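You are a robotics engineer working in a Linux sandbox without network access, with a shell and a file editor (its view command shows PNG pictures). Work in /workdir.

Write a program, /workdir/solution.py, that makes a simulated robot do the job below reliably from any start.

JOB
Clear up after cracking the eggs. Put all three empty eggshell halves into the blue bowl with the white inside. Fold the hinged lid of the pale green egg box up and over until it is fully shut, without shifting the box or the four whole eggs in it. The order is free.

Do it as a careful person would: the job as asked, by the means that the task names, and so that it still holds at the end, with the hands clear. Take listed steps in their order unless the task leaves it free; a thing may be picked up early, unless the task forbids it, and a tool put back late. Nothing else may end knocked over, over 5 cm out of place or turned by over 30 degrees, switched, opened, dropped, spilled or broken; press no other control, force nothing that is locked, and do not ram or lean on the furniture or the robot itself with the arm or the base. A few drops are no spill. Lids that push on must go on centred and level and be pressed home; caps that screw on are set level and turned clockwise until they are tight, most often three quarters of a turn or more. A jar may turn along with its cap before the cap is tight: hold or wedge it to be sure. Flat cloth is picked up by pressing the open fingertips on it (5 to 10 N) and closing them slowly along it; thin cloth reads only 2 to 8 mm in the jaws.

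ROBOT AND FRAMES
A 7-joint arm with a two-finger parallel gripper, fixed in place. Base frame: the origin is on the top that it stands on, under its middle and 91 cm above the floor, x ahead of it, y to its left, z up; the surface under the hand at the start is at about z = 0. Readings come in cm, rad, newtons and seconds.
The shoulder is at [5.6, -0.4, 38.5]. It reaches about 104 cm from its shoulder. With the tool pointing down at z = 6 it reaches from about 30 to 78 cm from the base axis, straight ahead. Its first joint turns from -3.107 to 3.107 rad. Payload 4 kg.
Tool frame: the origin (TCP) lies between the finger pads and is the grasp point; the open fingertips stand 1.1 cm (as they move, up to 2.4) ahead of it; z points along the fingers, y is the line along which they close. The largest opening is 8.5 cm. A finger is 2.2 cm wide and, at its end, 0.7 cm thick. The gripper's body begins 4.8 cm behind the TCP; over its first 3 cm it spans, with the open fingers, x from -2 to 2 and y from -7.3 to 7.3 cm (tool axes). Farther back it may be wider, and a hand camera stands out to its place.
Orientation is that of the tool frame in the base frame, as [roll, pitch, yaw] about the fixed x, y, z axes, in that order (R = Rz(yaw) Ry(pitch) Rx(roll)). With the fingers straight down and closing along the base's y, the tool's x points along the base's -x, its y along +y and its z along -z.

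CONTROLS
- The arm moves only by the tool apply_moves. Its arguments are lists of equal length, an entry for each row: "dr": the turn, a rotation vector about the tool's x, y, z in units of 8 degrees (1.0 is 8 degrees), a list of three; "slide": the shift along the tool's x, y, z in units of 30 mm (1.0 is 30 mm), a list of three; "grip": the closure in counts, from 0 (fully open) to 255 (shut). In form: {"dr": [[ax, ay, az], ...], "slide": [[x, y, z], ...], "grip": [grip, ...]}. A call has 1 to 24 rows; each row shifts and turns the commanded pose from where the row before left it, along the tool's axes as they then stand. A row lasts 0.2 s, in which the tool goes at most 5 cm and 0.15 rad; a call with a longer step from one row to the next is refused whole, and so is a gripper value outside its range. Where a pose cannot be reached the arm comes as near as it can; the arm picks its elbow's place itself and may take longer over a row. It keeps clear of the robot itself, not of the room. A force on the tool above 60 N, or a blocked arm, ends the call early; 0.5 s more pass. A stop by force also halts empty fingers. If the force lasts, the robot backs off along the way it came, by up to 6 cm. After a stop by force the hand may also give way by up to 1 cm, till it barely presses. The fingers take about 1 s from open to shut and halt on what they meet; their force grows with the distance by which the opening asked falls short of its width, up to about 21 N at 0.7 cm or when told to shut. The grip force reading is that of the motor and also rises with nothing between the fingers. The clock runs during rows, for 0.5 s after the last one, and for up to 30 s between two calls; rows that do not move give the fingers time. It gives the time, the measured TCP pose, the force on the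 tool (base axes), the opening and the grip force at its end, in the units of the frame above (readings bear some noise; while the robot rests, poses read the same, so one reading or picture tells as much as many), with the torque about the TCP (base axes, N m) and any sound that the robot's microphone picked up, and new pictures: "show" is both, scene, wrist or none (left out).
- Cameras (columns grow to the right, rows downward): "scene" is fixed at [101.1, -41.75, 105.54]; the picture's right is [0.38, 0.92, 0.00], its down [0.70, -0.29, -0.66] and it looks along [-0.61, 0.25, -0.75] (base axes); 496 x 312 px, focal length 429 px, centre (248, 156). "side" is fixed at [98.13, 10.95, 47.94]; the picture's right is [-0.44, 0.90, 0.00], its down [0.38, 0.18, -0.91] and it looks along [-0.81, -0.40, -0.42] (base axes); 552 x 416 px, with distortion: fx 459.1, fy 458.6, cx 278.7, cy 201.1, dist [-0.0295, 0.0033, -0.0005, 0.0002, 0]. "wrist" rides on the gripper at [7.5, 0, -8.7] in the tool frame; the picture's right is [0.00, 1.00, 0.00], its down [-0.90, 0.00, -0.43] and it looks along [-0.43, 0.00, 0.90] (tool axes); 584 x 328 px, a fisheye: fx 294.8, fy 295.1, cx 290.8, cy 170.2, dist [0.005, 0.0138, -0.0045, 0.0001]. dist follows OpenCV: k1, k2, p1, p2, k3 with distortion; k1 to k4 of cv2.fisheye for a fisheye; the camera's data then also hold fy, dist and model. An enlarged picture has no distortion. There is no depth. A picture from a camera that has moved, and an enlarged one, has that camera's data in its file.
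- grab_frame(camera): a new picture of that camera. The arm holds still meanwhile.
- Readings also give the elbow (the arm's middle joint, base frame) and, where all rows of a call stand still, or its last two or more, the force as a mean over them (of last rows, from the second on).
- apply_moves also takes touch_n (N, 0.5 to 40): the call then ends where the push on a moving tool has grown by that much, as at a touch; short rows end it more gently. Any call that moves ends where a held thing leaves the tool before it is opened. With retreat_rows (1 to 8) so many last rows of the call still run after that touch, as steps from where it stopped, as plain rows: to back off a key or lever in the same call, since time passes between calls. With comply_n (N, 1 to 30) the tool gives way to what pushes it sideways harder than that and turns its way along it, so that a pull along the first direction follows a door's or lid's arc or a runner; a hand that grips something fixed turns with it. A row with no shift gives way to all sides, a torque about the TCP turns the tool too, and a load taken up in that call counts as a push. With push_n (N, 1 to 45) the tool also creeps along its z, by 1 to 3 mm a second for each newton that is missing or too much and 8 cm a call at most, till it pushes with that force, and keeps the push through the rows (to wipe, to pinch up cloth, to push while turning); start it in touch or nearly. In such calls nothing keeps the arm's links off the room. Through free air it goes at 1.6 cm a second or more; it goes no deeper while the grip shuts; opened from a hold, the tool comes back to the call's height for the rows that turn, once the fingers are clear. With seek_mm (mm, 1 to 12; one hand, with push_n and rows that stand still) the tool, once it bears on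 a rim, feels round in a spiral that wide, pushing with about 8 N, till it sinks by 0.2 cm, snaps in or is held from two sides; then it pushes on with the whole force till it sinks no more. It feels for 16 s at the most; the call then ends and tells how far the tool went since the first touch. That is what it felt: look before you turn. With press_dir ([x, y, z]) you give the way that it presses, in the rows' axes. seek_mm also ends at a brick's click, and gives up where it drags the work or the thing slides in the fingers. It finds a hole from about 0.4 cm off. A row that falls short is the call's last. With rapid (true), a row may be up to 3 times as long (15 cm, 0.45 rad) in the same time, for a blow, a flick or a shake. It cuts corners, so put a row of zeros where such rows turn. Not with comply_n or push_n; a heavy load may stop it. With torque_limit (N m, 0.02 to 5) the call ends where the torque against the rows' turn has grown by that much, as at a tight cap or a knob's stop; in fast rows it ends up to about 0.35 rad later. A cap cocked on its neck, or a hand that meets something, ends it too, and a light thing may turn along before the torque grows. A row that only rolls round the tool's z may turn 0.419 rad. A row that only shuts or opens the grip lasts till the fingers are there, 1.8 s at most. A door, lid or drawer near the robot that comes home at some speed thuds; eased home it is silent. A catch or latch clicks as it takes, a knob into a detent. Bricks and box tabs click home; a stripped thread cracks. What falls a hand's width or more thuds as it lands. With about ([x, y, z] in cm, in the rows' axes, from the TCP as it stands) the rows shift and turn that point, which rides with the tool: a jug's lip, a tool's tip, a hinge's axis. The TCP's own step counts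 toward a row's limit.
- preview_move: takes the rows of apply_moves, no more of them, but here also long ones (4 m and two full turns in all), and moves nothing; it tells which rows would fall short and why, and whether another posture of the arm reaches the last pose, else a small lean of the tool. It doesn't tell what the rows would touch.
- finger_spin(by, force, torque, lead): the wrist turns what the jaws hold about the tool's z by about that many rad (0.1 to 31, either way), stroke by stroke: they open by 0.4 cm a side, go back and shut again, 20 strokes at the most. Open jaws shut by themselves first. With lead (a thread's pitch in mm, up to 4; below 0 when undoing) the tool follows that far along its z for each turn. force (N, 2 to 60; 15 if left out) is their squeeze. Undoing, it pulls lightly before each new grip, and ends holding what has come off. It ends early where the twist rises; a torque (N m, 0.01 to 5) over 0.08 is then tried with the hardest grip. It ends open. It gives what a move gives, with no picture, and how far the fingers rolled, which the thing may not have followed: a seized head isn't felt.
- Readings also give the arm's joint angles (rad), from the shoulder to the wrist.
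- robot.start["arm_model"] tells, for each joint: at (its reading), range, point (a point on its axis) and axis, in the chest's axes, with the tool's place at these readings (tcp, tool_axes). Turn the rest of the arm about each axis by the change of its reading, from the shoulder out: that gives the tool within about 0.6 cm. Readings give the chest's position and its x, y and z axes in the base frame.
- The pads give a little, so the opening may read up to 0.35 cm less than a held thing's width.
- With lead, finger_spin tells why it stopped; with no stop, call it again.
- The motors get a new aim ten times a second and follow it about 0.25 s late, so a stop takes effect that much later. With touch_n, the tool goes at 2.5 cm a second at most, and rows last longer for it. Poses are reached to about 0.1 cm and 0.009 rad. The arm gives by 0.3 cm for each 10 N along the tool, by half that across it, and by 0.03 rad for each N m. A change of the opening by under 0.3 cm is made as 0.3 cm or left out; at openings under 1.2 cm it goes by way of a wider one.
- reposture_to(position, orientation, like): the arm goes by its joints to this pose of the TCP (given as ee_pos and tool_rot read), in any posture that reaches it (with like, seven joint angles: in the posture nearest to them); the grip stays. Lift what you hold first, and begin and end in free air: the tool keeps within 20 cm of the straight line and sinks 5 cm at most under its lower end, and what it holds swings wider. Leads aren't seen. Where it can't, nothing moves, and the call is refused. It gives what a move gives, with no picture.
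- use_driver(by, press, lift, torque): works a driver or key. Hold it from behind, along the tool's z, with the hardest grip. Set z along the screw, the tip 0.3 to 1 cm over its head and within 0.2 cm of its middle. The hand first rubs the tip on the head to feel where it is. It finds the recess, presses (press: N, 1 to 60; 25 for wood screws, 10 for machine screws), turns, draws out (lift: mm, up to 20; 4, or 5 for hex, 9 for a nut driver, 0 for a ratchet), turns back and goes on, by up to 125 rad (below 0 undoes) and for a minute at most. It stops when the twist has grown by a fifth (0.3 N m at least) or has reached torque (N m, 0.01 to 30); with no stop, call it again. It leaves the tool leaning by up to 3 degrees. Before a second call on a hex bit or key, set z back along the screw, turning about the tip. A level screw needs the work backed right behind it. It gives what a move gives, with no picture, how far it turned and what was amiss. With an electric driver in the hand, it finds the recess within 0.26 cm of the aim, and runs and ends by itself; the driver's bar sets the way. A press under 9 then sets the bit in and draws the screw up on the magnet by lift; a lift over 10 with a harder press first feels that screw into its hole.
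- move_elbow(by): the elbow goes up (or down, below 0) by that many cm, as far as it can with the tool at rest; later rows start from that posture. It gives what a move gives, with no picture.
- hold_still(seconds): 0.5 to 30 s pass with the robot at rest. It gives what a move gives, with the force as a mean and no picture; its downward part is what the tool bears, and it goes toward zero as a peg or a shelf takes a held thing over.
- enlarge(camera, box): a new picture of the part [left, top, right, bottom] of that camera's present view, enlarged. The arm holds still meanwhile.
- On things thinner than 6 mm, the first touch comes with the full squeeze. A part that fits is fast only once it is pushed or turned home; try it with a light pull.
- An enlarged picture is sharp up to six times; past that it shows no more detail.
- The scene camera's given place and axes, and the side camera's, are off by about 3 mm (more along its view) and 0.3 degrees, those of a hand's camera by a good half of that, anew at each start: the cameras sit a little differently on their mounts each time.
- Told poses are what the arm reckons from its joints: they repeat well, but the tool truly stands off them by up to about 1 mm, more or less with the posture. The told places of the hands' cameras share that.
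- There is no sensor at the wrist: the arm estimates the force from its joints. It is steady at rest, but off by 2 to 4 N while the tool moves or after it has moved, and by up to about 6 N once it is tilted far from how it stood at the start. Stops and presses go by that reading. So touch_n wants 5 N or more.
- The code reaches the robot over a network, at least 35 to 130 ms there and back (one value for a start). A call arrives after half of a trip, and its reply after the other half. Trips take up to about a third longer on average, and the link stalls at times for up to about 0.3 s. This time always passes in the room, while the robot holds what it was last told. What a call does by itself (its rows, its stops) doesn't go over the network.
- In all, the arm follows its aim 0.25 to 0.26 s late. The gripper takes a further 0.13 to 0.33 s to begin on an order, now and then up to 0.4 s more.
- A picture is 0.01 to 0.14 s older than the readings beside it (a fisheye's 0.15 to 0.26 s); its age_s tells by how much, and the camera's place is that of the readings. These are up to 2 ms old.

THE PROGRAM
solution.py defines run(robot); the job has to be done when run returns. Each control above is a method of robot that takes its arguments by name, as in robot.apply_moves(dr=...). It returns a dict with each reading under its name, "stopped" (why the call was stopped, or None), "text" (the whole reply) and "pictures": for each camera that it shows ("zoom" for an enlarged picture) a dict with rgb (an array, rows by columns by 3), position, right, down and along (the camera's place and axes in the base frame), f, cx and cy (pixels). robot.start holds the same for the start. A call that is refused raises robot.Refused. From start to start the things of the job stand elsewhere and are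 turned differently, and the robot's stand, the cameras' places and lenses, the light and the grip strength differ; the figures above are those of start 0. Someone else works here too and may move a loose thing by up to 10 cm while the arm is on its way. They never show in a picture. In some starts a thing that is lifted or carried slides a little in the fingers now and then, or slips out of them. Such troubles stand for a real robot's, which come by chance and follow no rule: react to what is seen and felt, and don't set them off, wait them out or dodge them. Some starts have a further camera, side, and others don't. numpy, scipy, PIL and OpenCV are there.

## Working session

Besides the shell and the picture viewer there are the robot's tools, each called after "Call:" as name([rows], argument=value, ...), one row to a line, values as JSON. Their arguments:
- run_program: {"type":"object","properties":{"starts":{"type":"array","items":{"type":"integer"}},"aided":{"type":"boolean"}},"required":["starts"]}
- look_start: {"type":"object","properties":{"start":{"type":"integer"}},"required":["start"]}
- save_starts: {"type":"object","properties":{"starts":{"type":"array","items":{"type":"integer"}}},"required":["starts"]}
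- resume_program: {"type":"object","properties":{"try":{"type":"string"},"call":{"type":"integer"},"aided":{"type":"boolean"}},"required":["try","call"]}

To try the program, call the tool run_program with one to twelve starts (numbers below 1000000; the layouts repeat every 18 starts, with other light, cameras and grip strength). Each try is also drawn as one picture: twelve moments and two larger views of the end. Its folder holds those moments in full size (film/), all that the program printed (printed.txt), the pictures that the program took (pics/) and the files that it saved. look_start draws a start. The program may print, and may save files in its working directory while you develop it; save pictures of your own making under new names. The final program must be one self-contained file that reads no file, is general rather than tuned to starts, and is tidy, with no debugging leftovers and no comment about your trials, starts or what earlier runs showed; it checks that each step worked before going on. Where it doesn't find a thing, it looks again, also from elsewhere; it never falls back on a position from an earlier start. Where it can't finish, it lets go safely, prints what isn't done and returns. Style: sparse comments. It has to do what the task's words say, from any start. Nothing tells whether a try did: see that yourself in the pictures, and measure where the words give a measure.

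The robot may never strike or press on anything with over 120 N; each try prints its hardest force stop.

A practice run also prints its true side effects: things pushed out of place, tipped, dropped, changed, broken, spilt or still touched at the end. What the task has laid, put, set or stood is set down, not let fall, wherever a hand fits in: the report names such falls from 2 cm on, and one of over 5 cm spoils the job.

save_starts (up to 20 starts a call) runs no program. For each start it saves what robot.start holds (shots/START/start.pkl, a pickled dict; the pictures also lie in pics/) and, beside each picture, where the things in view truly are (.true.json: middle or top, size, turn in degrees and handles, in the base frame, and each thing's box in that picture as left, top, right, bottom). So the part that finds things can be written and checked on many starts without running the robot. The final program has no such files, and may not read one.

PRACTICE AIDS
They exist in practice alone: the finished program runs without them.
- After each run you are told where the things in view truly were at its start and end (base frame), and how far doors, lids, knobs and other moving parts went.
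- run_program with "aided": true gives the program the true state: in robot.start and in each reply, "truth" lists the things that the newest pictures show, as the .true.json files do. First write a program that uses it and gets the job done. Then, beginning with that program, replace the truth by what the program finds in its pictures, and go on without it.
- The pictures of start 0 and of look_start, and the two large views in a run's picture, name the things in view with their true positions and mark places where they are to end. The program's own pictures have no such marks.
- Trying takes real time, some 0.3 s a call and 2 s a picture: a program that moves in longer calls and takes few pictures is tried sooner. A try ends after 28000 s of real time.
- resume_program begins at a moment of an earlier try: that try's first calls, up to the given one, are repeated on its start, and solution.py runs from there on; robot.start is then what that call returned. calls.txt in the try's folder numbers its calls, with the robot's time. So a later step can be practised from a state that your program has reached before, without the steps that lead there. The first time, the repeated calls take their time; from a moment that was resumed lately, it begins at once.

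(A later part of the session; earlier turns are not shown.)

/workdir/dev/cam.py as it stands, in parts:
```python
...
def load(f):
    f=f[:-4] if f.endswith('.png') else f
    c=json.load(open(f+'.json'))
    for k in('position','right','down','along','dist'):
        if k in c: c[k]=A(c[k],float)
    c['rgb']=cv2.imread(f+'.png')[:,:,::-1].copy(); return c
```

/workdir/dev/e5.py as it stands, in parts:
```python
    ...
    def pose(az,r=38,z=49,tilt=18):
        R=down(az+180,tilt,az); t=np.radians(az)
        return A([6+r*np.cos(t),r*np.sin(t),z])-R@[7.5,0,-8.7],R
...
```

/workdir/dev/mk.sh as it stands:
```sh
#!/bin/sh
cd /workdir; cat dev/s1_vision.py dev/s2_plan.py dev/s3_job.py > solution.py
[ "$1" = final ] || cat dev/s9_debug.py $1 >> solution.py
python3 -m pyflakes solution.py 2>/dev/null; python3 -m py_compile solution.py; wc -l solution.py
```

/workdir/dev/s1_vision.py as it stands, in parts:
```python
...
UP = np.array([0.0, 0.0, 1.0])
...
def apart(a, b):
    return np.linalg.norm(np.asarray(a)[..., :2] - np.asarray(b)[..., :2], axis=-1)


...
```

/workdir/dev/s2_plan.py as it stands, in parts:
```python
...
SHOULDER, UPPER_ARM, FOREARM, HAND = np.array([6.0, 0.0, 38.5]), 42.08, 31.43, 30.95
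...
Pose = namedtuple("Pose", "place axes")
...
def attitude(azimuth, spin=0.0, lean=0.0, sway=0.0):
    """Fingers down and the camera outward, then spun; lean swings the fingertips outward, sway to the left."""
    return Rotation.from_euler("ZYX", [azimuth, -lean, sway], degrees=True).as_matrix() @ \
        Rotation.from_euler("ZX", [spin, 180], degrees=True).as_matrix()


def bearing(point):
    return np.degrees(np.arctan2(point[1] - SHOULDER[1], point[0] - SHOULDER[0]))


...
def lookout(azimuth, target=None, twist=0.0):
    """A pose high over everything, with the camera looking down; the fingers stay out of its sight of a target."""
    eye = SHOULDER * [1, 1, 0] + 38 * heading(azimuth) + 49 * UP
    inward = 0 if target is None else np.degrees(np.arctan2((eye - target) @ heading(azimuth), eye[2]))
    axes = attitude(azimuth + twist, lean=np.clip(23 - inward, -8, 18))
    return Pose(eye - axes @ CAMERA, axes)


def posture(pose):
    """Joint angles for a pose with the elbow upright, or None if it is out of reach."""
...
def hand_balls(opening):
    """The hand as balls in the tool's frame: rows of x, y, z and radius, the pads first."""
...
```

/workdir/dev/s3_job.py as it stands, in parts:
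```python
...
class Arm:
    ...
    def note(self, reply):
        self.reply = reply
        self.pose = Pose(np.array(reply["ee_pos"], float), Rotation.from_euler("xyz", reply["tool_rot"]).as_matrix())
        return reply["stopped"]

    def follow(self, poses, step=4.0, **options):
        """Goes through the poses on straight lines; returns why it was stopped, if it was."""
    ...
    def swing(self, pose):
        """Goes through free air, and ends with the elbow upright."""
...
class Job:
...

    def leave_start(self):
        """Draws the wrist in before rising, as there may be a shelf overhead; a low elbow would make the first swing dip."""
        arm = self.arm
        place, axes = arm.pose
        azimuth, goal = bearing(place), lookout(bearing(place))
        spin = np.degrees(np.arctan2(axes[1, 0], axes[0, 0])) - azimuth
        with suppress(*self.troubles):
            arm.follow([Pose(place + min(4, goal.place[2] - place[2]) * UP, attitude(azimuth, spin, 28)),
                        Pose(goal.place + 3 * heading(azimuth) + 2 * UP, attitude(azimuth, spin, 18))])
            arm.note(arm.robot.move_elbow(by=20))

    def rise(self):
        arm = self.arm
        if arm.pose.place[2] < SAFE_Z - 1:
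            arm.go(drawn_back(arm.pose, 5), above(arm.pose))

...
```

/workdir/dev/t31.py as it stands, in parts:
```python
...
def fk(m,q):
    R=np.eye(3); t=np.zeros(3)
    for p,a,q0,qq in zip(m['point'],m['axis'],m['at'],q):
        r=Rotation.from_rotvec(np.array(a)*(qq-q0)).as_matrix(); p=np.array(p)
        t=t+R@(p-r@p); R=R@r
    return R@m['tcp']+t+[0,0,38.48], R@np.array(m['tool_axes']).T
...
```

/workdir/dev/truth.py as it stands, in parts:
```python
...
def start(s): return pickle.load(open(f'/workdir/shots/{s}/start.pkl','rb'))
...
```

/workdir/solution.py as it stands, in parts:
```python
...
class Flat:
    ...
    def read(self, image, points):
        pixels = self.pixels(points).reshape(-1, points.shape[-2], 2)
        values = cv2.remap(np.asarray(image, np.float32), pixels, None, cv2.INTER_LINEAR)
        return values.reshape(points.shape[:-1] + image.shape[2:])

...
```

```bash
cd /workdir/dev; cat s2_plan.py; cat s9_debug.py; cat e8.py
```

```text
# ---- Planning. A pose is the place of the grasp point and the tool's axes as columns.

SHOULDER, UPPER_ARM, FOREARM, HAND = np.array([6.0, 0.0, 38.5]), 42.08, 31.43, 30.95
CAMERA = np.array([7.5, 0.0, -8.7])
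SAFE_Z, HOVER = 23.0, 9.0
GRASP_OPENING, RELEASE_OPENING = 6.2, 4.6
FOOT = 3.8  # from the grasp point to the foot of a held shell

Pose = namedtuple("Pose", "place axes")
Shell = namedtuple("Shell", "middle height dome")
Scene = namedtuple("Scene", "counter posts box bowl loose binned")


def attitude(azimuth, spin=0.0, lean=0.0, sway=0.0):
    """Fingers down and the camera outward, then spun; lean swings the fingertips outward, sway to the left."""
    return Rotation.from_euler("ZYX", [azimuth, -lean, sway], degrees=True).as_matrix() @ \
        Rotation.from_euler("ZX", [spin, 180], degrees=True).as_matrix()


def bearing(point):
    return np.degrees(np.arctan2(point[1] - SHOULDER[1], point[0] - SHOULDER[0]))


def drawn_back(pose, distance):
    return Pose(pose.place - distance * pose.axes[:, 2], pose.axes)


def above(pose):
    """Where the way down to a pose begins."""
    x, y, z = drawn_back(pose, HOVER).place
    return Pose(np.array([x, y, max(z, SAFE_Z)]), pose.axes)


def way_down(pose):
    return [above(pose)] + [drawn_back(pose, distance) for distance in (HOVER, 6.0, 3.5, 1.5, 0.0)]


def lookout(azimuth, target=None, twist=0.0):
    """A pose high over everything, with the camera looking down; the fingers stay out of its sight of a target."""
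    eye = SHOULDER * [1, 1, 0] + 38 * heading(azimuth) + 49 * UP
    inward = 0 if target is None else np.degrees(np.arctan2((eye - target) @ heading(azimuth), eye[2]))
    axes = attitude(azimuth + twist, lean=np.clip(23 - inward, -8, 18))
    return Pose(eye - axes @ CAMERA, axes)


def posture(pose):
    """Joint angles for a pose with the elbow upright, or None if it is out of reach."""
    wrist = drawn_back(pose, HAND).place - SHOULDER
    reach, q1 = np.linalg.norm(wrist), np.arctan2(wrist[1], wrist[0])
    if not (24.8 < reach < 71 and abs(q1) < 2.9):
        return None
    q2 = np.arccos(wrist[2] / reach) - np.arccos((UPPER_ARM ** 2 + reach ** 2 - FOREARM ** 2) / (2 * UPPER_ARM * reach))
    q4 = np.arccos((reach ** 2 - UPPER_ARM ** 2 - FOREARM ** 2) / (2 * UPPER_ARM * FOREARM))
    hand, wrists = Rotation.from_euler("ZY", [q1, q2 + q4]).as_matrix().T @ pose.axes * [-1, -1, 1], []
    for sign in (1, -1):
        q5 = -np.arctan2(sign * hand[1, 2], sign * hand[0, 2])
        rest = Rotation.from_euler("z", q5).as_matrix() @ hand
        q6, q7 = np.arctan2(rest[0, 2], rest[2, 2]), -np.arctan2(rest[1, 0], rest[1, 1])
        if abs(q5) < 2.5 and abs(q6) < 1.9 and abs(q7) < 2.7:
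            wrists.append((abs(q5), [q1, q2, 0.0, q4, q5, q6, q7]))
    return min(wrists)[1] if wrists else None


def fingertip(opening):
    return np.interp(opening, [0, 4, 5.8, 8.5], [2.4, 2.2, 1.9, 1.1])


def hand_balls(opening):
    """The hand as balls in the tool's frame: rows of x, y, z and radius, the pads first."""
    h, tip = opening / 2, fingertip(opening)
    knuckle = (0.6, h + 2.4, tip - 4.9)
    mirrored = [((0.7, h + 0.35, tip - 0.4), (0.7, h + 0.35, tip - 0.4), 0.45),
                ((0.5, h + 0.6, tip - 1.1), (0.5, h + 0.6, tip - 3.8), 0.65),
                ((0.6, h + 0.9, tip - 4.2), knuckle, 0.85),
                (knuckle, (0.6, 5.7 + 0.3 * min(2, h), -6.4 - 0.55 * h), 0.85),
                ((1.1, h + 0.5, tip - 4.3), (1.1, 1.2, -8), 0.85),
                ((0, 0, -6.8), (0, 2.4, -8.6), 2.0)]
    rods = [(np.multiply(a, (x, y, 1)), np.multiply(b, (x, y, 1)), r) for a, b, r in mirrored for x in (1, -1) for y in (1, -1)]
    rods += [((0, 0, -12.5), (0, 0, -24), 3.9), ((0, 0, -26), (0, 0, -31), 5.0), ((8.1, 0, -10), (4, 0, -12), 2.1),
             ((-4.4, 0, -9.6), (-4.4, 0, -11), 1.8), ((6, -3.4, -15.4), (6, 3.4, -15.4), 1.5)]
    return np.array([[*p, r] for a, b, r in rods for p in np.linspace(a, b, 1 + round(np.linalg.norm(np.subtract(a, b)) / r))])


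def outside(excess):
    """Distance from a block, given how far a point lies beyond each pair of its faces."""
    excess = np.stack(excess, -1)
    return np.linalg.norm(np.maximum(excess, 0), axis=-1) + np.minimum(excess.max(-1), 0)


def from_base(points):
    x, y, z = np.moveaxis(points, -1, 0)
    return np.min([outside([abs(x - 1.9) - 9.4, abs(y - 4) - 17, abs(z - 8.25) - 1.75]), outside([np.hypot(x, y) - 11, z - 4]),
                   outside([apart(points, SHOULDER) - 5, z - 45]), apart(points, (-4.5, 17.5)) - 2.7], 0)


def from_bowl(points, bowl):
    section = np.stack([apart(points, bowl), points[..., 2]], -1)[..., None, :] - BOWL_WALL[:-1]
    run = np.diff(BOWL_WALL, axis=0)
    along = np.clip((section * run).sum(-1) / (run * run).sum(-1), 0, 1)
    return np.linalg.norm(section - along[..., None] * run, axis=-1).min(-1) - 0.15


def from_post(points, post):
    z = points[..., 2]
    return outside([apart(points, post.top) - np.interp(z, [0, post.top[2]], post.widths), z - post.top[2]])


def from_tray(points, box):
    u, v, n = np.moveaxis(to_box(box, points), -1, 0)
    return outside([abs(u - BOX_DEPTH / 2) - BOX_DEPTH / 2, abs(v) - BOX_HALF, n - 2.4])


def from_lid(points, box):
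    u, v, n = np.moveaxis(to_box(box, points, box.lid), -1, 0)
    taper = LID_TAPER * np.clip(n / LID_H, 0, 1)
    return outside([abs(u - BOX_DEPTH / 2) - BOX_DEPTH / 2 + taper, abs(v) - BOX_HALF + taper, abs(n - LID_H / 2) - LID_H / 2])


class Room:
    """How near the hand comes to the things that are known, and how far it reaches over ground that is not bare."""

    def __init__(self, scene, shells, box):
        self.shells, self.posts, self.bowl, self.box = shells, scene.posts, scene.bowl, box
        points = scene.counter.points
        known = (scene.counter.bare > 0) | (from_base(points + 8 * UP) < 0) | (from_base(points) < 0)
        for shell in scene.loose:
            known |= apart(points, shell.middle) < 3.5
        if scene.bowl is not None:
            known |= apart(points, scene.bowl) < BOWL_R + 0.5
        if scene.box is not None:
            known |= np.minimum(from_tray(points, scene.box), from_lid(points + 6 * UP, scene.box)) < 1.5
        inward, outward = (cv2.distanceTransform(np.uint8(mask), cv2.DIST_L2, 5) for mask in (known, ~known))
        self.free, self.corner = (inward - outward) * Counter.STEP, points[0, 0, :2]

    def judge(self, poses, balls):
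        """The least clearance over the poses, and a cost for going near anything light or unknown."""
        points, radii = np.array([pose.place + balls[:, :3] @ pose.axes.T for pose in poses]), balls[:, 3]
        light = [np.linalg.norm(points - (shell - 0.7 * UP), axis=-1) - SHELL_R - 0.1 for shell in self.shells]
        light += [from_post(points, post) - 0.7 for post in self.posts]
        firm = [from_base(points)]
        if self.bowl is not None:
            firm.append(from_bowl(points, self.bowl))
        if self.box is not None:
            firm += [from_tray(points, self.box), from_lid(points, self.box)]
        cells = np.clip((points[..., :2] - self.corner) / Counter.STEP, 0, len(self.free) - 1).astype(int)
        intrusion, low = np.clip(radii + 1 - self.free[cells[..., 1], cells[..., 0]], 0, 4), points[..., 2] - radii
        risk = (intrusion * (low < 3.5)).max() + 0.4 * (intrusion * (low < 19)).max()
        risk += sum(10 * max(0, 0.5 - (distance - radii).min()) for distance in light)
        return (np.min(light + firm, 0) - radii).min(), risk


def best_pose(room, options, opening, least, plenty):
    """Of poses with a cost each, the one that is best to go down to; None if none has the least clearance."""
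    balls, best, best_cost = hand_balls(opening), None, np.inf
    for pose, cost in sorted(options, key=lambda option: option[1]):
        if cost >= best_cost:
            break
        way = way_down(pose)
        if all(posture(step) for step in way):
            clearance, risk = room.judge(way, balls)
            cost += risk + 4 * max(0, plenty - clearance) ** 1.5
            if clearance > least and cost < best_cost:
                best, best_cost = pose, cost
    return best


def grasp_pose(middle, axes):
    return drawn_back(Pose(np.array([*middle[:2], max(middle[2] - 0.1, 1.6)]), axes), 0.9)


def awkwardness(axes, spin, lean, sway):
    slope = np.degrees(np.arcsin(axes[2, 1]))
    return (spin / 150) ** 2 + (lean / 22) ** 2 + (sway / 10) ** 2 + (slope / 9) ** 2


def plan_grasp(scene, shell, failed):
    """A grasp across the shell's rim with room for the hand, closing along another line than the failed ones."""
    options = []
    for angles in product(range(-135, 136, 15), range(-36, 31, 6), range(-24, 25, 8)):
        axes = attitude(bearing(shell.middle), *angles)
        closing = axes[:, 1]
        cost = 8 * (shell.dome @ closing) ** 2 + sum(1.5 * (pose.axes[:, 1] @ closing) ** 4 for pose in failed)
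        if abs(closing[2]) < 0.25:
            options.append((grasp_pose(shell.middle, axes), cost + awkwardness(axes, *angles)))
    room = Room(scene, [other.middle for other in scene.loose if other is not shell], scene.box)
    return best_pose(room, options, GRASP_OPENING, -0.2, 1.5)


def plan_set_down(scene):
    """A pose that stands the shell on one of three evenly spaced spots of the bowl's floor, clear of the others."""
    angles, to_come = np.arange(-180, 180, 5), max(0, SHELLS - 1 - len(scene.binned))
    # Only the last shell may stand at the foot of the wall, as the others keep it from toppling inward.
    spots = scene.bowl * [1, 1, 0] + (2.35 if to_come else 2.6) * heading(bearing(scene.bowl) + angles) + BOWL_FLOOR * UP
    crowding = sum((16 * np.maximum(0, 4.6 - apart(spots, shell)) ** 2 for shell in scene.binned), np.zeros(len(spots)))
    # On the far side the wrist cannot turn the camera inward, so that it has to overhang the bowl.
    later = np.sort([np.roll(crowding + 3 * (abs(angles) < 35), third * len(angles) // 3) for third in (1, 2)], 0)
    options = []
    for angle, spot, cost in zip(angles, spots, crowding + later[:to_come].sum(0)):
        for (spin, overhang), lean in product(((angle % 360 - 180, 0), (angle, 3)), range(-24, 1, 4)):
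            axes = attitude(bearing(scene.bowl), spin, lean)
            options.append((drawn_back(Pose(spot, axes), FOOT), cost + overhang + awkwardness(axes, spin, 2 * lean, 0)))
    return best_pose(Room(scene, scene.binned, scene.box), options, RELEASE_OPENING, -3.0, 0.0)


def lid_path(box, side):
    """Poses of the shut fingers that go in under one end of the lid and follow it over."""
    axes, poses = attitude(box.yaw, -90 * side, sway=-46 * side), []
    for angle in range(155, 0, -10):
        tip = (8.1, side * min(6.2, angle / 14), 5.4)
        poses.append(drawn_back(Pose(from_box(box, tip, angle), axes), fingertip(0)))
    return poses


def plan_lid(scene):
    """The end of the lid (1 left, -1 right) with more room for the hand, or None if both are blocked."""
    room, costs = Room(scene, [shell.middle for shell in scene.loose], None), {}
    for side in (1, -1):
        path = lid_path(scene.box, side)
        way = way_down(path[0]) + path
        clearance, risk = room.judge(way, hand_balls(0))
        if clearance > 0.2 and all(posture(step) for step in way):
            costs[side] = risk + max(0, 1.5 - clearance)
    return min(costs, key=costs.get, default=None)


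# DEV ONLY
import time as _time, json as _json
np.set_printoptions(precision=2, suppress=True, linewidth=220)
_log = open("log.txt", "w")
def _say(*a):
    print(*a, file=_log, flush=True)
def _short(x):
    if isinstance(x, Ring): return f"R{x.middle}{x.score:.2f}"
    if isinstance(x, Shell): return f"Sh{x.middle}{x.height:.2f}{x.dome[:2]}"
    if isinstance(x, Pose): return f"P{x.place}z{x.axes[:,2]}"
    if isinstance(x, Box): return f"B{np.array(x)}"
    if isinstance(x, Scene): return f"S box {_short(x.box)} bowl {x.bowl} loose {_short(x.loose)} binned {_short(x.binned)}"
    if isinstance(x, (list, tuple)): return "[" + " ".join(_short(y) for y in x) + "]"
    if isinstance(x, (float, np.floating)): return f"{x:.2f}"
    return str(x)
def _wrap(f, name):
    def g(*a, **k):
        r = f(*a, **k); _say("  =", name, _short(r)); return r
    return g
for _n in ("mount_error", "fit_box", "lid_gap", "find_bowl", "find_posts", "find_shells", "plan_grasp", "plan_set_down", "plan_lid"):
    globals()[_n] = _wrap(globals()[_n], _n)
Job.survey = _wrap(Job.survey, "SCENE")
Job.inspect = _wrap(Job.inspect, "inspect")
class _Robot:
    def __init__(s, r): s.r, s.start, s.Refused, s.n, s.known = r, r.start, r.Refused, 0, []
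    def __getattr__(s, name):
        def g(**k):
            try: o = getattr(s.r, name)(**k)
            except s.Refused as e:
                _say("REFUSED", name, e); print("REFUSED", name, e); raise
            s.n += 1
            if name in ("grab_frame", "enlarge"):
                if name == "grab_frame": _say(s.n, "PIC")
                if "truth" in o and name == "grab_frame":
                    _say("  T", _json.dumps([{q: t[q] for q in ("name", "centre", "tilt", "yaw", "now", "pivot", "axis", "foot_top_z") if q in t} for t in o["truth"] if t["name"].startswith("egg ")]))
            elif name != "hold_still":
                extra = [l for l in o["text"].split("\n") if not l.startswith(("clock", "ee_pos", "tool_rot", "ft_", "gripper_", "joint a", "elbow", "chest", "joints allow", "mean force"))]
                _say(s.n, name[:5], len(k.get("dr", [])), k.get("touch_n", ""), "t", o["clock"], o["ee_pos"], "F", o["ft_force"], "w", o["gripper_width"], o["gripper_force"], "q", np.array(o["joint angles"]), "|", o["stopped"] or "", [e[:150] for e in extra if e] or "")
            now = [(t["name"], np.array(t["centre"]), t.get("tilt", t.get("now"))) for t in o.get("truth", []) if t["name"].startswith(("egg ", "waffle iron")) and "centre" in t]
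            for nm, c, tl in now:
                if not any(a == nm and np.abs(b - c).max() < 0.09 for a, b, _ in s.known): _say("    ~", nm, c, tl)
            s.known = now + [k for k in s.known if not any(k[0] == a and np.abs(k[1] - b).max() < 3 for a, b, _ in now)][:20]
            return o
        return g
_run = run
def run(robot):
    _run(_Robot(robot))


def run(robot):
    rng = np.random.default_rng(int(abs(robot.start["ee_pos"][0]) * 100))
    drops, count = {int(rng.integers(3))}, [0]
    plain = Job.set_down
    def set_down(self, scene):
        arm = self.arm
        count[0] += 1
        if count[0] - 1 in drops:
            f = rng.uniform(0.0, 0.7)
            goal = above(plan_set_down(scene))
            mid = Pose((1 - f) * arm.pose.place + f * goal.place, arm.pose.axes)
            if apart(mid.place, scene.bowl) > 9 and posture(mid):
                arm.go(mid)
            arm.set_opening(5.5)
            _say("DROP", arm.pose.place)
            arm.set_opening(3.4)
        plain(self, scene)
    Job.set_down = set_down
    _run(_Robot(robot))
```

```bash
cd /workdir/dev; cat t31.py | head -30; ls ../shots | sort -n | tr '\n' ' '; python3 - <<'E'
import pickle,glob,json,numpy as np
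np.set_printoptions(precision=2,suppress=True,linewidth=200)
for s in sorted(int(p.split('/')[-1]) for p in glob.glob('/workdir/shots/*')):
    d=pickle.load(open(f'/workdir/shots/{s}/start.pkl','rb'))
    print(s,s%18,np.array(d['ee_pos']),np.array(d['tool_rot']),np.array(d['joint angles']))
E
python3 - <<'E'
import json,glob
for f in glob.glob('/workdir/shots/13/*true.json')+glob.glob('/workdir/shots/13/pics/*scene*true.json'):
    d=json.load(open(f)); 
    for t in (d if isinstance(d,list) else d.get('things',d)):
        if 'waffle' in str(t): print(f[-25:],t)
E
```

```text
from rl import *
import pickle
globals().update(prog())
def fk(m,q):
    R=np.eye(3); t=np.zeros(3)
    for p,a,q0,qq in zip(m['point'],m['axis'],m['at'],q):
        r=Rotation.from_rotvec(np.array(a)*(qq-q0)).as_matrix(); p=np.array(p)
        t=t+R@(p-r@p); R=R@r
    return R@m['tcp']+t+[0,0,38.48], R@np.array(m['tool_axes']).T
if __name__=='__main__':
    m=pickle.load(open('/workdir/shots/0/start.pkl','rb'))['arm_model']
    for i in range(36):
        s=pickle.load(open(f'/workdir/shots/{i}/start.pkl','rb'))
        print(i,s['ee_pos'],np.array(s['joint angles']),s['elbow'])
    B=hand_balls(8.5); seen=set()
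    for f in sorted(glob.glob('/workdir/runs/0[23]*/log.txt'))[::-1]:
        L=[l for l in open(f) if re.match(r'[12] (apply|repos)',l)][:2]
        st=int(re.search(r'start(\d+)',f).group(1))
        if len(L)<2 or 'repos' not in L[1] or st in seen: continue
        seen.add(st)
        q=[np.array(re.search(r' q \[([^\]]*)\]',l).group(1).split(),float) for l in L]
        P=[fk(m,q[0]+(q[1]-q[0])*u) for u in np.linspace(0,1,41)]
        low=min((p+B[:,:3]@R.T)[:,2].__sub__(B[:,3]).min() for p,R in P)
        print(st%18,st,q[0],'low %.1f'%low,'dev %.1f'%max(apart(p,P[0][0]) for p,R in P))
0 1 2 3 4 5 6 7 8 9 10 11 12 13 14 15 16 17 18 19 20 21 22 23 24 25 26 27 28 29 30 31 32 33 34 35 0 0 [ 34.27 -30.7   36.91] [ 3.14  0.   -3.14] [-0.79  0.29  0.05  1.63 -0.02  1.22 -2.29]
1 1 [  8.66 -48.6   30.34] [-3.14  0.   -3.14] [-1.46  0.51  0.09  1.52 -0.05  1.11 -1.58]
2 2 [ 51.27 -18.1   36.77] [ 3.14  0.   -3.14] [ 0.06  0.51  0.72  1.41 -0.34  1.35 -2.47]
3 3 [49.65 -3.22 37.72] [-3.14  0.   -3.14] [ 0.57  0.44  0.97  1.57 -0.37  1.33 -2.7 ]
4 4 [ 44.57 -13.8   36.49] [ 3.14  0.   -3.14] [ 0.35  0.38  0.98  1.69 -0.33  1.25 -2.45]
5 5 [ 46.16 -28.59  35.35] [3.14 0.   3.14] [-0.4   0.49  0.36  1.41 -0.17  1.27 -2.37]
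6 6 [ 29.55 -45.6   30.35] [ 3.14  0.   -3.14] [-1.06  0.56  0.06  1.42 -0.04  1.16 -2.02]
7 7 [ -5.33 -48.12  33.12] [-3.14 -0.    3.14] [-1.76  0.5   0.06  1.44 -0.03  1.2  -1.31]
8 8 [53.58 -8.84 28.87] [-3.14  0.    3.14] [ 0.34  0.63  0.87  1.58 -0.51  1.18 -2.51]
9 9 [ 28.99 -41.81  28.85] [3.14 0.   3.14] [-1.04  0.5   0.04  1.58 -0.02  1.05 -2.05]
10 10 [ 42.87 -28.91  30.93] [3.14 0.   3.14] [-0.5   0.46  0.25  1.59 -0.12  1.1  -2.36]
11 11 [50.62 -7.64 36.06] [3.14 0.   3.14] [ 0.36  0.45  0.8   1.55 -0.33  1.28 -2.65]
12 12 [ 53.17 -11.24  30.33] [3.14 0.   3.14] [ 0.3   0.61  0.88  1.55 -0.5   1.21 -2.47]
13 13 [ 29.97 -39.26  31.99] [3.14 0.   3.14] [-0.95  0.43  0.11  1.59 -0.05  1.12 -2.07]
14 14 [46.64  3.85 38.8 ] [ 3.14 -0.    3.14] [-0.65  0.47 -1.1   1.59  0.42  1.35  2.63]
15 15 [ 42.53 -17.2   38.28] [-3.14  0.    3.14] [ 0.01  0.27  0.59  1.66 -0.16  1.26 -2.53]
16 16 [ 16.66 -42.82  32.16] [-3.14  0.   -3.14] [-1.28  0.39  0.07  1.65 -0.03  1.1  -1.78]
17 17 [ 53.33 -10.65  33.  ] [3.14 0.   3.14] [ 0.31  0.58  0.89  1.5  -0.46  1.28 -2.51]
18 0 [ 13.21 -35.25  37.65] [-3.14  0.    3.14] [-1.32  0.16  0.06  1.78 -0.01  1.2  -1.76]
19 1 [ 34.32 -39.54  37.15] [-3.14  0.    3.14] [-0.66  0.47  0.47  1.4  -0.21  1.32 -2.01]
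20 2 [54.   -6.   33.13] [-3.14  0.    3.14] [ 0.42  0.58  0.9   1.5  -0.47  1.28 -2.61]
21 3 [ 55.64 -12.19  33.35] [3.14 0.   3.14] [ 0.23  0.63  0.84  1.4  -0.47  1.32 -2.52]
22 4 [ 30.73 -34.21  34.99] [3.14 0.   3.14] [-0.88  0.32  0.09  1.66 -0.03  1.17 -2.16]
23 5 [ 50.95 -18.88  34.83] [3.14 0.   3.14] [ 0.02  0.52  0.69  1.45 -0.34  1.29 -2.45]
24 6 [ 37.03 -23.7   31.78] [ 3.14  0.   -3.14] [-0.41  0.29  0.32  1.83 -0.1   1.04 -2.38]
25 7 [ 37.44 -26.74  34.73] [3.14 0.   3.14] [-0.56  0.3   0.2   1.7  -0.07  1.15 -2.37]
26 8 [ 48.78 -14.31  35.8 ] [-3.14  0.   -3.14] [ 0.18  0.44  0.76  1.56 -0.31  1.26 -2.52]
27 9 [ 24.79 -38.73  32.57] [3.14 0.   3.14] [-1.07  0.36  0.07  1.68 -0.03  1.1  -1.99]
28 10 [  9.   -47.06  33.26] [3.14 0.   3.14] [-1.46  0.45  0.07  1.52 -0.03  1.17 -1.6 ]
29 11 [ 23.11 -49.69  28.28] [ 3.14  0.   -3.14] [-1.2   0.61  0.07  1.41 -0.04  1.12 -1.87]
30 12 [45.51  6.47 38.94] [3.14 0.   3.14] [-0.39  0.33 -0.75  1.62  0.23  1.29  2.75]
31 13 [ 21.35 -40.72  34.07] [3.14 0.   3.14] [-1.15  0.36  0.08  1.63 -0.03  1.15 -1.9 ]
32 14 [53.52 -5.03 37.74] [3.14 0.   3.14] [ 0.38  0.5   0.79  1.42 -0.35  1.37 -2.72]
33 15 [50.45 -2.37 38.2 ] [ 3.14  0.   -3.14] [-0.78  0.7  -1.35  1.48  0.68  1.5   2.58]
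34 16 [ 34.17 -34.43  28.26] [-3.14  0.    3.14] [-0.83  0.45  0.07  1.71 -0.04  0.99 -2.22]
35 17 [50.79 19.36 33.8 ] [-3.14  0.    3.14] [-0.01  0.57 -0.7   1.44  0.38  1.26  2.42]
```

```bash
cd /workdir/dev; cat > t35.py <<'E'
from t31 import *
import sys
def fkw(m,q):
    p,R=fk(m,q); return p,R,p-HAND*R[:,2]
B=hand_balls(8.5)
for s in sorted(int(p.split('/')[-1]) for p in glob.glob('/workdir/shots/*')):
    d=pickle.load(open(f'/workdir/shots/{s}/start.pkl','rb')); m=d['arm_model']
    q0=np.array(d['joint angles']); place=np.array(d['ee_pos']); az=bearing(place); goal=lookout(az)
    out=f'{s:6d} {place}'
    first=Pose(place+min(4,goal.place[2]+2-place[2])*UP, attitude(az,0,28))
    for name,qs in (('direct',[q0,posture(goal)]),('two',[q0,posture(first),posture(goal)])):
        if any(q is None for q in qs): out+=f' | {name} NONE'; continue
        P=[fkw(m,np.array(a)+(np.array(b)-np.array(a))*u) for a,b in zip(qs,qs[1:]) for u in np.linspace(0,1,21)]
        pts=np.array([p+B[:,:3]@R.T for p,R,w in P]); low=(pts[...,2]-B[:,3]).min(1)
        W=np.array([w for p,R,w in P]); r=apart(W,SHOULDER)
        hi=(W[r>max(33,r[0]-12),2].max() if (r>33).any() else W[0,2])-W[0,2]
        dx=np.maximum(0,np.maximum(40-pts[...,0],pts[...,0]-70)); dy=np.maximum(0,np.maximum(10-pts[...,1],pts[...,1]-15)); dz=np.maximum(0,pts[...,2]-33)
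        wf=(np.sqrt(dx*dx+dy*dy+dz*dz)-B[:,3]).min(1)
        out+=f' | {name} dip {low[0]-low.min():4.1f} wrist+ {hi:4.1f} waffle {wf[0]:4.1f}>{wf.min():4.1f}'
    print(out)
E
python3 t35.py
```

```text
     0 [ 34.27 -30.7   36.91] | direct dip  0.0 wrist+  0.8 waffle 34.4>30.2 | two dip  0.0 wrist+  0.5 waffle 34.4>30.2
     1 [  8.66 -48.6   30.34] | direct dip  0.0 wrist+  5.2 waffle 59.5>48.5 | two dip  0.0 wrist+  0.6 waffle 59.5>48.5
     2 [ 51.27 -18.1   36.77] | direct dip  0.0 wrist+  0.7 waffle 21.9>17.1 | two dip  0.8 wrist+  0.0 waffle 21.9>17.1
     3 [49.65 -3.22 37.72] | direct dip  1.3 wrist+  0.0 waffle  9.0> 8.5 | two dip  1.9 wrist+  0.0 waffle  9.0> 8.5
     4 [ 44.57 -13.8   36.49] | direct dip  0.9 wrist+  0.0 waffle 17.8>16.1 | two dip  1.2 wrist+  0.0 waffle 17.8>16.1
     5 [ 46.16 -28.59  35.35] | direct dip  0.0 wrist+  2.2 waffle 31.7>24.1 | two dip  0.0 wrist+  0.5 waffle 31.7>24.1
     6 [ 29.55 -45.6   30.35] | direct dip  0.0 wrist+  5.3 waffle 49.1>37.8 | two dip  0.0 wrist+  0.6 waffle 49.1>37.8
     7 [ -5.33 -48.12  33.12] | direct dip  0.0 wrist+  3.6 waffle 67.5>53.4 | two dip  0.0 wrist+  0.6 waffle 67.5>53.4
     8 [53.58 -8.84 28.87] | direct dip  0.0 wrist+  4.8 waffle 11.3>11.3 | two dip  1.4 wrist+  0.0 waffle 11.3>11.2
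     9 [ 28.99 -41.81  28.85] | direct dip  0.0 wrist+  6.0 waffle 45.5>37.1 | two dip  0.0 wrist+  0.6 waffle 45.5>37.1
    10 [ 42.87 -28.91  30.93] | direct dip  0.0 wrist+  4.6 waffle 31.4>25.4 | two dip  0.0 wrist+  0.6 waffle 31.4>25.4
    11 [50.62 -7.64 36.06] | direct dip  0.1 wrist+  0.7 waffle 12.1>11.2 | two dip  0.8 wrist+  0.2 waffle 12.1>11.2
    12 [ 53.17 -11.24  30.33] | direct dip  0.0 wrist+  3.9 waffle 13.8>13.1 | two dip  1.4 wrist+  0.0 waffle 13.8>13.1
    13 [ 29.97 -39.26  31.99] | direct dip  0.0 wrist+  4.2 waffle 42.8>35.8 | two dip  0.0 wrist+  0.7 waffle 42.8>35.8
    14 [46.64  3.85 38.8 ] | direct dip  2.7 wrist+  0.0 waffle  4.9> 2.9 | two dip  3.0 wrist+  0.0 waffle  4.9> 2.7
    15 [ 42.53 -17.2   38.28] | direct dip  0.9 wrist+  0.0 waffle 21.6>18.8 | two dip  0.9 wrist+  0.0 waffle 21.6>18.8
    16 [ 16.66 -42.82  32.16] | direct dip  0.0 wrist+  3.9 waffle 50.7>43.9 | two dip  0.0 wrist+  0.7 waffle 50.7>43.9
    17 [ 53.33 -10.65  33.  ] | direct dip  0.0 wrist+  2.3 waffle 13.6>12.8 | two dip  1.4 wrist+  0.0 waffle 13.6>12.8
    18 [ 13.21 -35.25  37.65] | direct dip  0.3 wrist+  0.1 waffle 46.6>45.0 | two dip  0.1 wrist+  0.2 waffle 46.6>45.0
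    19 [ 34.32 -39.54  37.15] | direct dip  0.0 wrist+  1.1 waffle 43.1>33.7 | two dip  0.4 wrist+  0.0 waffle 43.1>33.7
    20 [54.   -6.   33.13] | direct dip  0.0 wrist+  2.2 waffle  9.2> 9.2 | two dip  1.4 wrist+  0.0 waffle  9.2> 9.2
    21 [ 55.64 -12.19  33.35] | direct dip  0.0 wrist+  2.4 waffle 15.2>13.3 | two dip  1.2 wrist+  0.0 waffle 15.2>13.3
    22 [ 30.73 -34.21  34.99] | direct dip  0.0 wrist+  1.9 waffle 38.2>33.6 | two dip  0.0 wrist+  0.7 waffle 38.2>33.6
    23 [ 50.95 -18.88  34.83] | direct dip  0.0 wrist+  1.8 waffle 22.1>17.6 | two dip  0.7 wrist+  0.2 waffle 22.1>17.6
    24 [ 37.03 -23.7   31.78] | direct dip  0.0 wrist+  2.7 waffle 26.5>25.0 | two dip  0.0 wrist+  0.5 waffle 26.5>25.0
    25 [ 37.44 -26.74  34.73] | direct dip  0.0 wrist+  1.8 waffle 29.8>26.6 | two dip  0.0 wrist+  0.7 waffle 29.8>26.6
    26 [ 48.78 -14.31  35.8 ] | direct dip  0.0 wrist+  1.0 waffle 18.0>15.5 | two dip  0.7 wrist+  0.2 waffle 18.0>15.5
    27 [ 24.79 -38.73  32.57] | direct dip  0.0 wrist+  3.3 waffle 43.8>38.5 | two dip  0.0 wrist+  0.7 waffle 43.8>38.5
    28 [  9.   -47.06  33.26] | direct dip  0.0 wrist+  3.4 waffle 58.2>48.3 | two dip  0.0 wrist+  0.7 waffle 58.2>48.3
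    29 [ 23.11 -49.69  28.28] | direct dip  0.0 wrist+  6.0 waffle 54.6>41.7 | two dip  0.0 wrist+  0.6 waffle 54.6>41.7
    30 [45.51  6.47 38.94] | direct dip  1.7 wrist+  0.0 waffle  4.8> 4.0 | two dip  1.7 wrist+  0.0 waffle  4.8> 3.4
    31 [ 21.35 -40.72  34.07] | direct dip  0.0 wrist+  2.6 waffle 47.0>40.9 | two dip  0.0 wrist+  0.7 waffle 47.0>40.9
    32 [53.52 -5.03 37.74] | direct dip  0.5 wrist+  0.0 waffle 10.6> 9.4 | two dip  1.4 wrist+  0.0 waffle 10.6> 9.4
    33 [50.45 -2.37 38.2 ] | direct dip  3.7 wrist+  0.0 waffle  8.5> 5.6 | two dip  4.4 wrist+  0.0 waffle  8.5> 4.8
    34 [ 34.17 -34.43  28.26] | direct dip  0.0 wrist+  6.3 waffle 37.2>31.9 | two dip  0.0 wrist+  0.6 waffle 37.2>31.9
    35 [50.79 19.36 33.8 ] | direct dip  0.0 wrist+  2.2 waffle -0.3>-0.3 | two dip  0.8 wrist+  0.1 waffle -0.3>-0.4
```

Call:
save_starts(starts=[45013,7013,1020,1016,7201])

```text
shots/45013: start.pkl, pics/000_scene.true.json, pics/000_wrist.true.json, pics/000_side.true.json
shots/7013: start.pkl, pics/000_scene.true.json, pics/000_wrist.true.json, pics/000_side.true.json
shots/1020: start.pkl, pics/000_scene.true.json, pics/000_wrist.true.json, pics/000_side.true.json
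shots/1016: start.pkl, pics/000_scene.true.json, pics/000_wrist.true.json, pics/000_side.true.json
shots/7201: start.pkl, pics/000_scene.true.json, pics/000_wrist.true.json, pics/000_side.true.json
```

```bash
cd /workdir/dev; cat > t35.py <<'E'
from t31 import *
import sys
def fkw(m,q):
    p,R=fk(m,q); return p,R,p-HAND*R[:,2]
B=hand_balls(8.5)
for s in sorted(int(p.split('/')[-1]) for p in glob.glob('/workdir/shots/*')):
    d=pickle.load(open(f'/workdir/shots/{s}/start.pkl','rb')); m=d['arm_model']
    q0=np.array(d['joint angles']); place=np.array(d['ee_pos']); az=bearing(place); goal=lookout(az)
    out=f'{s:6d} {place} {q0[2]:5.2f}'
    q0=posture(Pose(place,attitude(az,0.4*np.degrees(q0[6]))))
    first=Pose(place+4*UP, attitude(az,0,28))
    for name,qs in (('two',[q0,posture(first),posture(goal)]),):
        if any(q is None for q in qs): out+=f' | {name} NONE'; continue
        P=[fkw(m,np.array(a)+(np.array(b)-np.array(a))*u) for a,b in zip(qs,qs[1:]) for u in np.linspace(0,1,21)]
        pts=np.array([p+B[:,:3]@R.T for p,R,w in P]); low=(pts[...,2]-B[:,3]).min(1)
        W=np.array([w for p,R,w in P]); r=apart(W,SHOULDER)
        hi=(W[r>max(33,r[0]-12),2].max() if (r>33).any() else W[0,2])-W[0,2]
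        dx=np.maximum(0,np.maximum(40-pts[...,0],pts[...,0]-70)); dy=np.maximum(0,np.maximum(10-pts[...,1],pts[...,1]-15)); dz=np.maximum(0,pts[...,2]-33)
        wf=(np.sqrt(dx*dx+dy*dy+dz*dz)-B[:,3]).min(1)
        out+=f' | {name} dip {low[0]-low.min():4.1f} wrist+ {hi:4.1f} waffle {wf[0]:4.1f}>{wf.min():4.1f}'
    print(out)
E
python3 t35.py; cat e10.py; grep -o '"name": "waffle[^}]*}' ../shots/35/pics/000_scene.true.json | head; python3 -c "
import json
for t in json.load(open('/workdir/shots/35/pics/000_scene.true.json')):
    if 'waffle' in str(t): print(t)"
```

```text
     0 [ 34.27 -30.7   36.91]  0.05 | two dip  0.0 wrist+  0.8 waffle 37.2>30.2
     1 [  8.66 -48.6   30.34]  0.09 | two dip  0.0 wrist+  0.6 waffle 60.6>48.5
     2 [ 51.27 -18.1   36.77]  0.72 | two dip  0.0 wrist+  0.7 waffle 25.4>17.1
     3 [49.65 -3.22 37.72]  0.97 | two dip  0.0 wrist+  0.8 waffle 10.9> 8.5
     4 [ 44.57 -13.8   36.49]  0.98 | two dip  0.0 wrist+  0.8 waffle 21.6>16.1
     5 [ 46.16 -28.59  35.35]  0.36 | two dip  0.0 wrist+  0.7 waffle 34.3>24.1
     6 [ 29.55 -45.6   30.35]  0.06 | two dip  0.0 wrist+  0.6 waffle 50.8>37.8
     7 [ -5.33 -48.12  33.12]  0.06 | two dip  0.0 wrist+  0.7 waffle 68.2>53.4
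     8 [53.58 -8.84 28.87]  0.87 | two dip  0.0 wrist+  0.6 waffle 13.8>11.2
     9 [ 28.99 -41.81  28.85]  0.04 | two dip  0.0 wrist+  0.6 waffle 47.0>37.1
    10 [ 42.87 -28.91  30.93]  0.25 | two dip  0.0 wrist+  0.7 waffle 33.4>25.4
    11 [50.62 -7.64 36.06]  0.80 | two dip  0.0 wrist+  0.8 waffle 15.0>11.2
    12 [ 53.17 -11.24  30.33]  0.88 | two dip  0.0 wrist+  0.6 waffle 16.5>13.1
    13 [ 29.97 -39.26  31.99]  0.11 | two dip  0.0 wrist+  0.7 waffle 44.8>35.8
    14 [46.64  3.85 38.8 ] -1.10 | two dip  0.6 wrist+  0.8 waffle  5.7> 4.8
    15 [ 42.53 -17.2   38.28]  0.59 | two dip  0.1 wrist+  0.8 waffle 25.4>18.8
    16 [ 16.66 -42.82  32.16]  0.07 | two dip  0.0 wrist+  0.7 waffle 52.2>43.9
    17 [ 53.33 -10.65  33.  ]  0.89 | two dip  0.0 wrist+  0.7 waffle 17.2>12.8
    18 [ 13.21 -35.25  37.65]  0.06 | two dip  0.0 wrist+  0.5 waffle 48.4>45.0
    19 [ 34.32 -39.54  37.15]  0.47 | two dip  0.0 wrist+  0.7 waffle 45.6>33.7
    20 [54.   -6.   33.13]  0.90 | two dip  0.0 wrist+  0.7 waffle 12.4> 9.9
    21 [ 55.64 -12.19  33.35]  0.84 | two dip  0.0 wrist+  0.7 waffle 18.7>13.3
    22 [ 30.73 -34.21  34.99]  0.09 | two dip  0.0 wrist+  0.8 waffle 40.5>33.6
    23 [ 50.95 -18.88  34.83]  0.69 | two dip  0.0 wrist+  0.7 waffle 25.2>17.6
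    24 [ 37.03 -23.7   31.78]  0.32 | two dip  0.0 wrist+  0.7 waffle 28.7>25.0
    25 [ 37.44 -26.74  34.73]  0.20 | two dip  0.0 wrist+  0.8 waffle 32.4>26.6
    26 [ 48.78 -14.31  35.8 ]  0.76 | two dip  0.0 wrist+  0.7 waffle 21.6>15.5
    27 [ 24.79 -38.73  32.57]  0.07 | two dip  0.0 wrist+  0.7 waffle 45.7>38.5
    28 [  9.   -47.06  33.26]  0.07 | two dip  0.0 wrist+  0.7 waffle 59.5>48.3
    29 [ 23.11 -49.69  28.28]  0.07 | two dip  0.0 wrist+  0.6 waffle 56.0>41.7
    30 [45.51  6.47 38.94] -0.75 | two dip  0.7 wrist+  0.8 waffle  4.9> 4.5
    31 [ 21.35 -40.72  34.07]  0.08 | two dip  0.0 wrist+  0.7 waffle 48.9>40.9
    32 [53.52 -5.03 37.74]  0.79 | two dip  0.0 wrist+  0.8 waffle 12.7> 9.4
    33 [50.45 -2.37 38.2 ] -1.35 | two dip  0.0 wrist+  0.8 waffle  9.7> 7.9
    34 [ 34.17 -34.43  28.26]  0.07 | two dip  0.0 wrist+  0.6 waffle 38.8>31.9
    35 [50.79 19.36 33.8 ] -0.70 | two dip  0.0 wrist+  0.7 waffle  2.5> 1.8
  1016 [45.99  0.66 38.23]  1.51 | two dip  0.0 wrist+  0.8 waffle  7.1> 6.1
  1020 [54.17 -2.87 35.45] -1.24 | two dip  0.0 wrist+  0.7 waffle  9.3> 8.1
  7013 [51.67 -1.9  34.24]  0.86 | two dip  0.0 wrist+  0.7 waffle  8.7> 7.5
  7201 [ 51.52 -17.43  28.48]  0.66 | two dip  0.0 wrist+  0.6 waffle 21.8>16.7
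 45013 [53.47 -1.5  28.78] -1.30 | two dip  0.0 wrist+  0.6 waffle  5.4> 4.1


def run(robot):
    job = Job(_Robot(robot))
    job.leave_start()
    job.withdraw()
"name": "waffle iron lid", "centre": [55.0, 21.5, 19.5], "handles": [[55.0, 12.5, 33.0]], "moves": "turns", "axis": [1.0, 0.0, 0.0], "pivot": [55.0, 31.2, 8.8], "now": 122.0, "shut_open": [0.0, 122.0], "box": [335, 161, 449, 312]}
"name": "waffle iron", "centre": [55.0, 44.5, 4.7], "size": [29.7, 29.8, 9.4], "yaw": 180.0, "tilt": 0, "foot_top_z": [0.0, 9.4], "box": [448, 286, 496, 312]}
"name": "waffle iron cord", "centre": [69.3, 7.4, 0.5], "corners": [[76.4, -13.8, 1.8], [76.4, -13.8, 1.1], [59.0, 29.9, 1.8], [59.0, 29.9, 1.8]], "top_z": 3.2}
```

```bash
cd /workdir/dev; cat ed.py; python3 - <<'E'
s=open('s3_job.py').read()
a=s.index('    def leave_start(self):'); b=s.index('    def rise(self):')
s=s[:a]+'''    def leave_start(self):
        """Rights the elbow on the spot, or a swing would dip; draws the wrist in before it rises, in case of a shelf."""
        arm = self.arm
        place, roll = arm.pose.place, np.degrees(arm.reply["joint angles"][6])
        with suppress(*self.troubles):
            arm.follow([Pose(place, attitude(bearing(place), 0.4 * roll))])
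            arm.note(arm.robot.move_elbow(by=20))
            arm.swing(Pose(place + 4 * UP, attitude(bearing(place), lean=28)))

'''+s[b:]
open('s3_job.py','w').write(s)
E
cd ..; dev/mk.sh dev/e10.py
```

```text
import re
class Ed:
    def __init__(s,name): s.p=f'/workdir/dev/{name}.py'; s.s=open(s.p).read()
    def top(s,start,new):
        i=s.s.index(start); j=s.s.find('\n\n\n',i); j=len(s.s) if j<0 else j
        s.s=s.s[:i]+new.strip('\n')+s.s[j:]; return s
    def meth(s,name,new):
        i=s.s.index(f'    def {name}('); m=re.search(r'\n\n    def |\n\n\n',s.s[i:]); j=i+m.start() if m else len(s.s)
        s.s=s.s[:i]+new.strip('\n')+s.s[j:]; return s
    def sub(s,a,b):
        assert s.s.count(a)==1,(s.s.count(a),a); s.s=s.s.replace(a,b); return s
    def save(s): open(s.p,'w').write(s.s.rstrip('\n')+'\n')
984 solution.py
```

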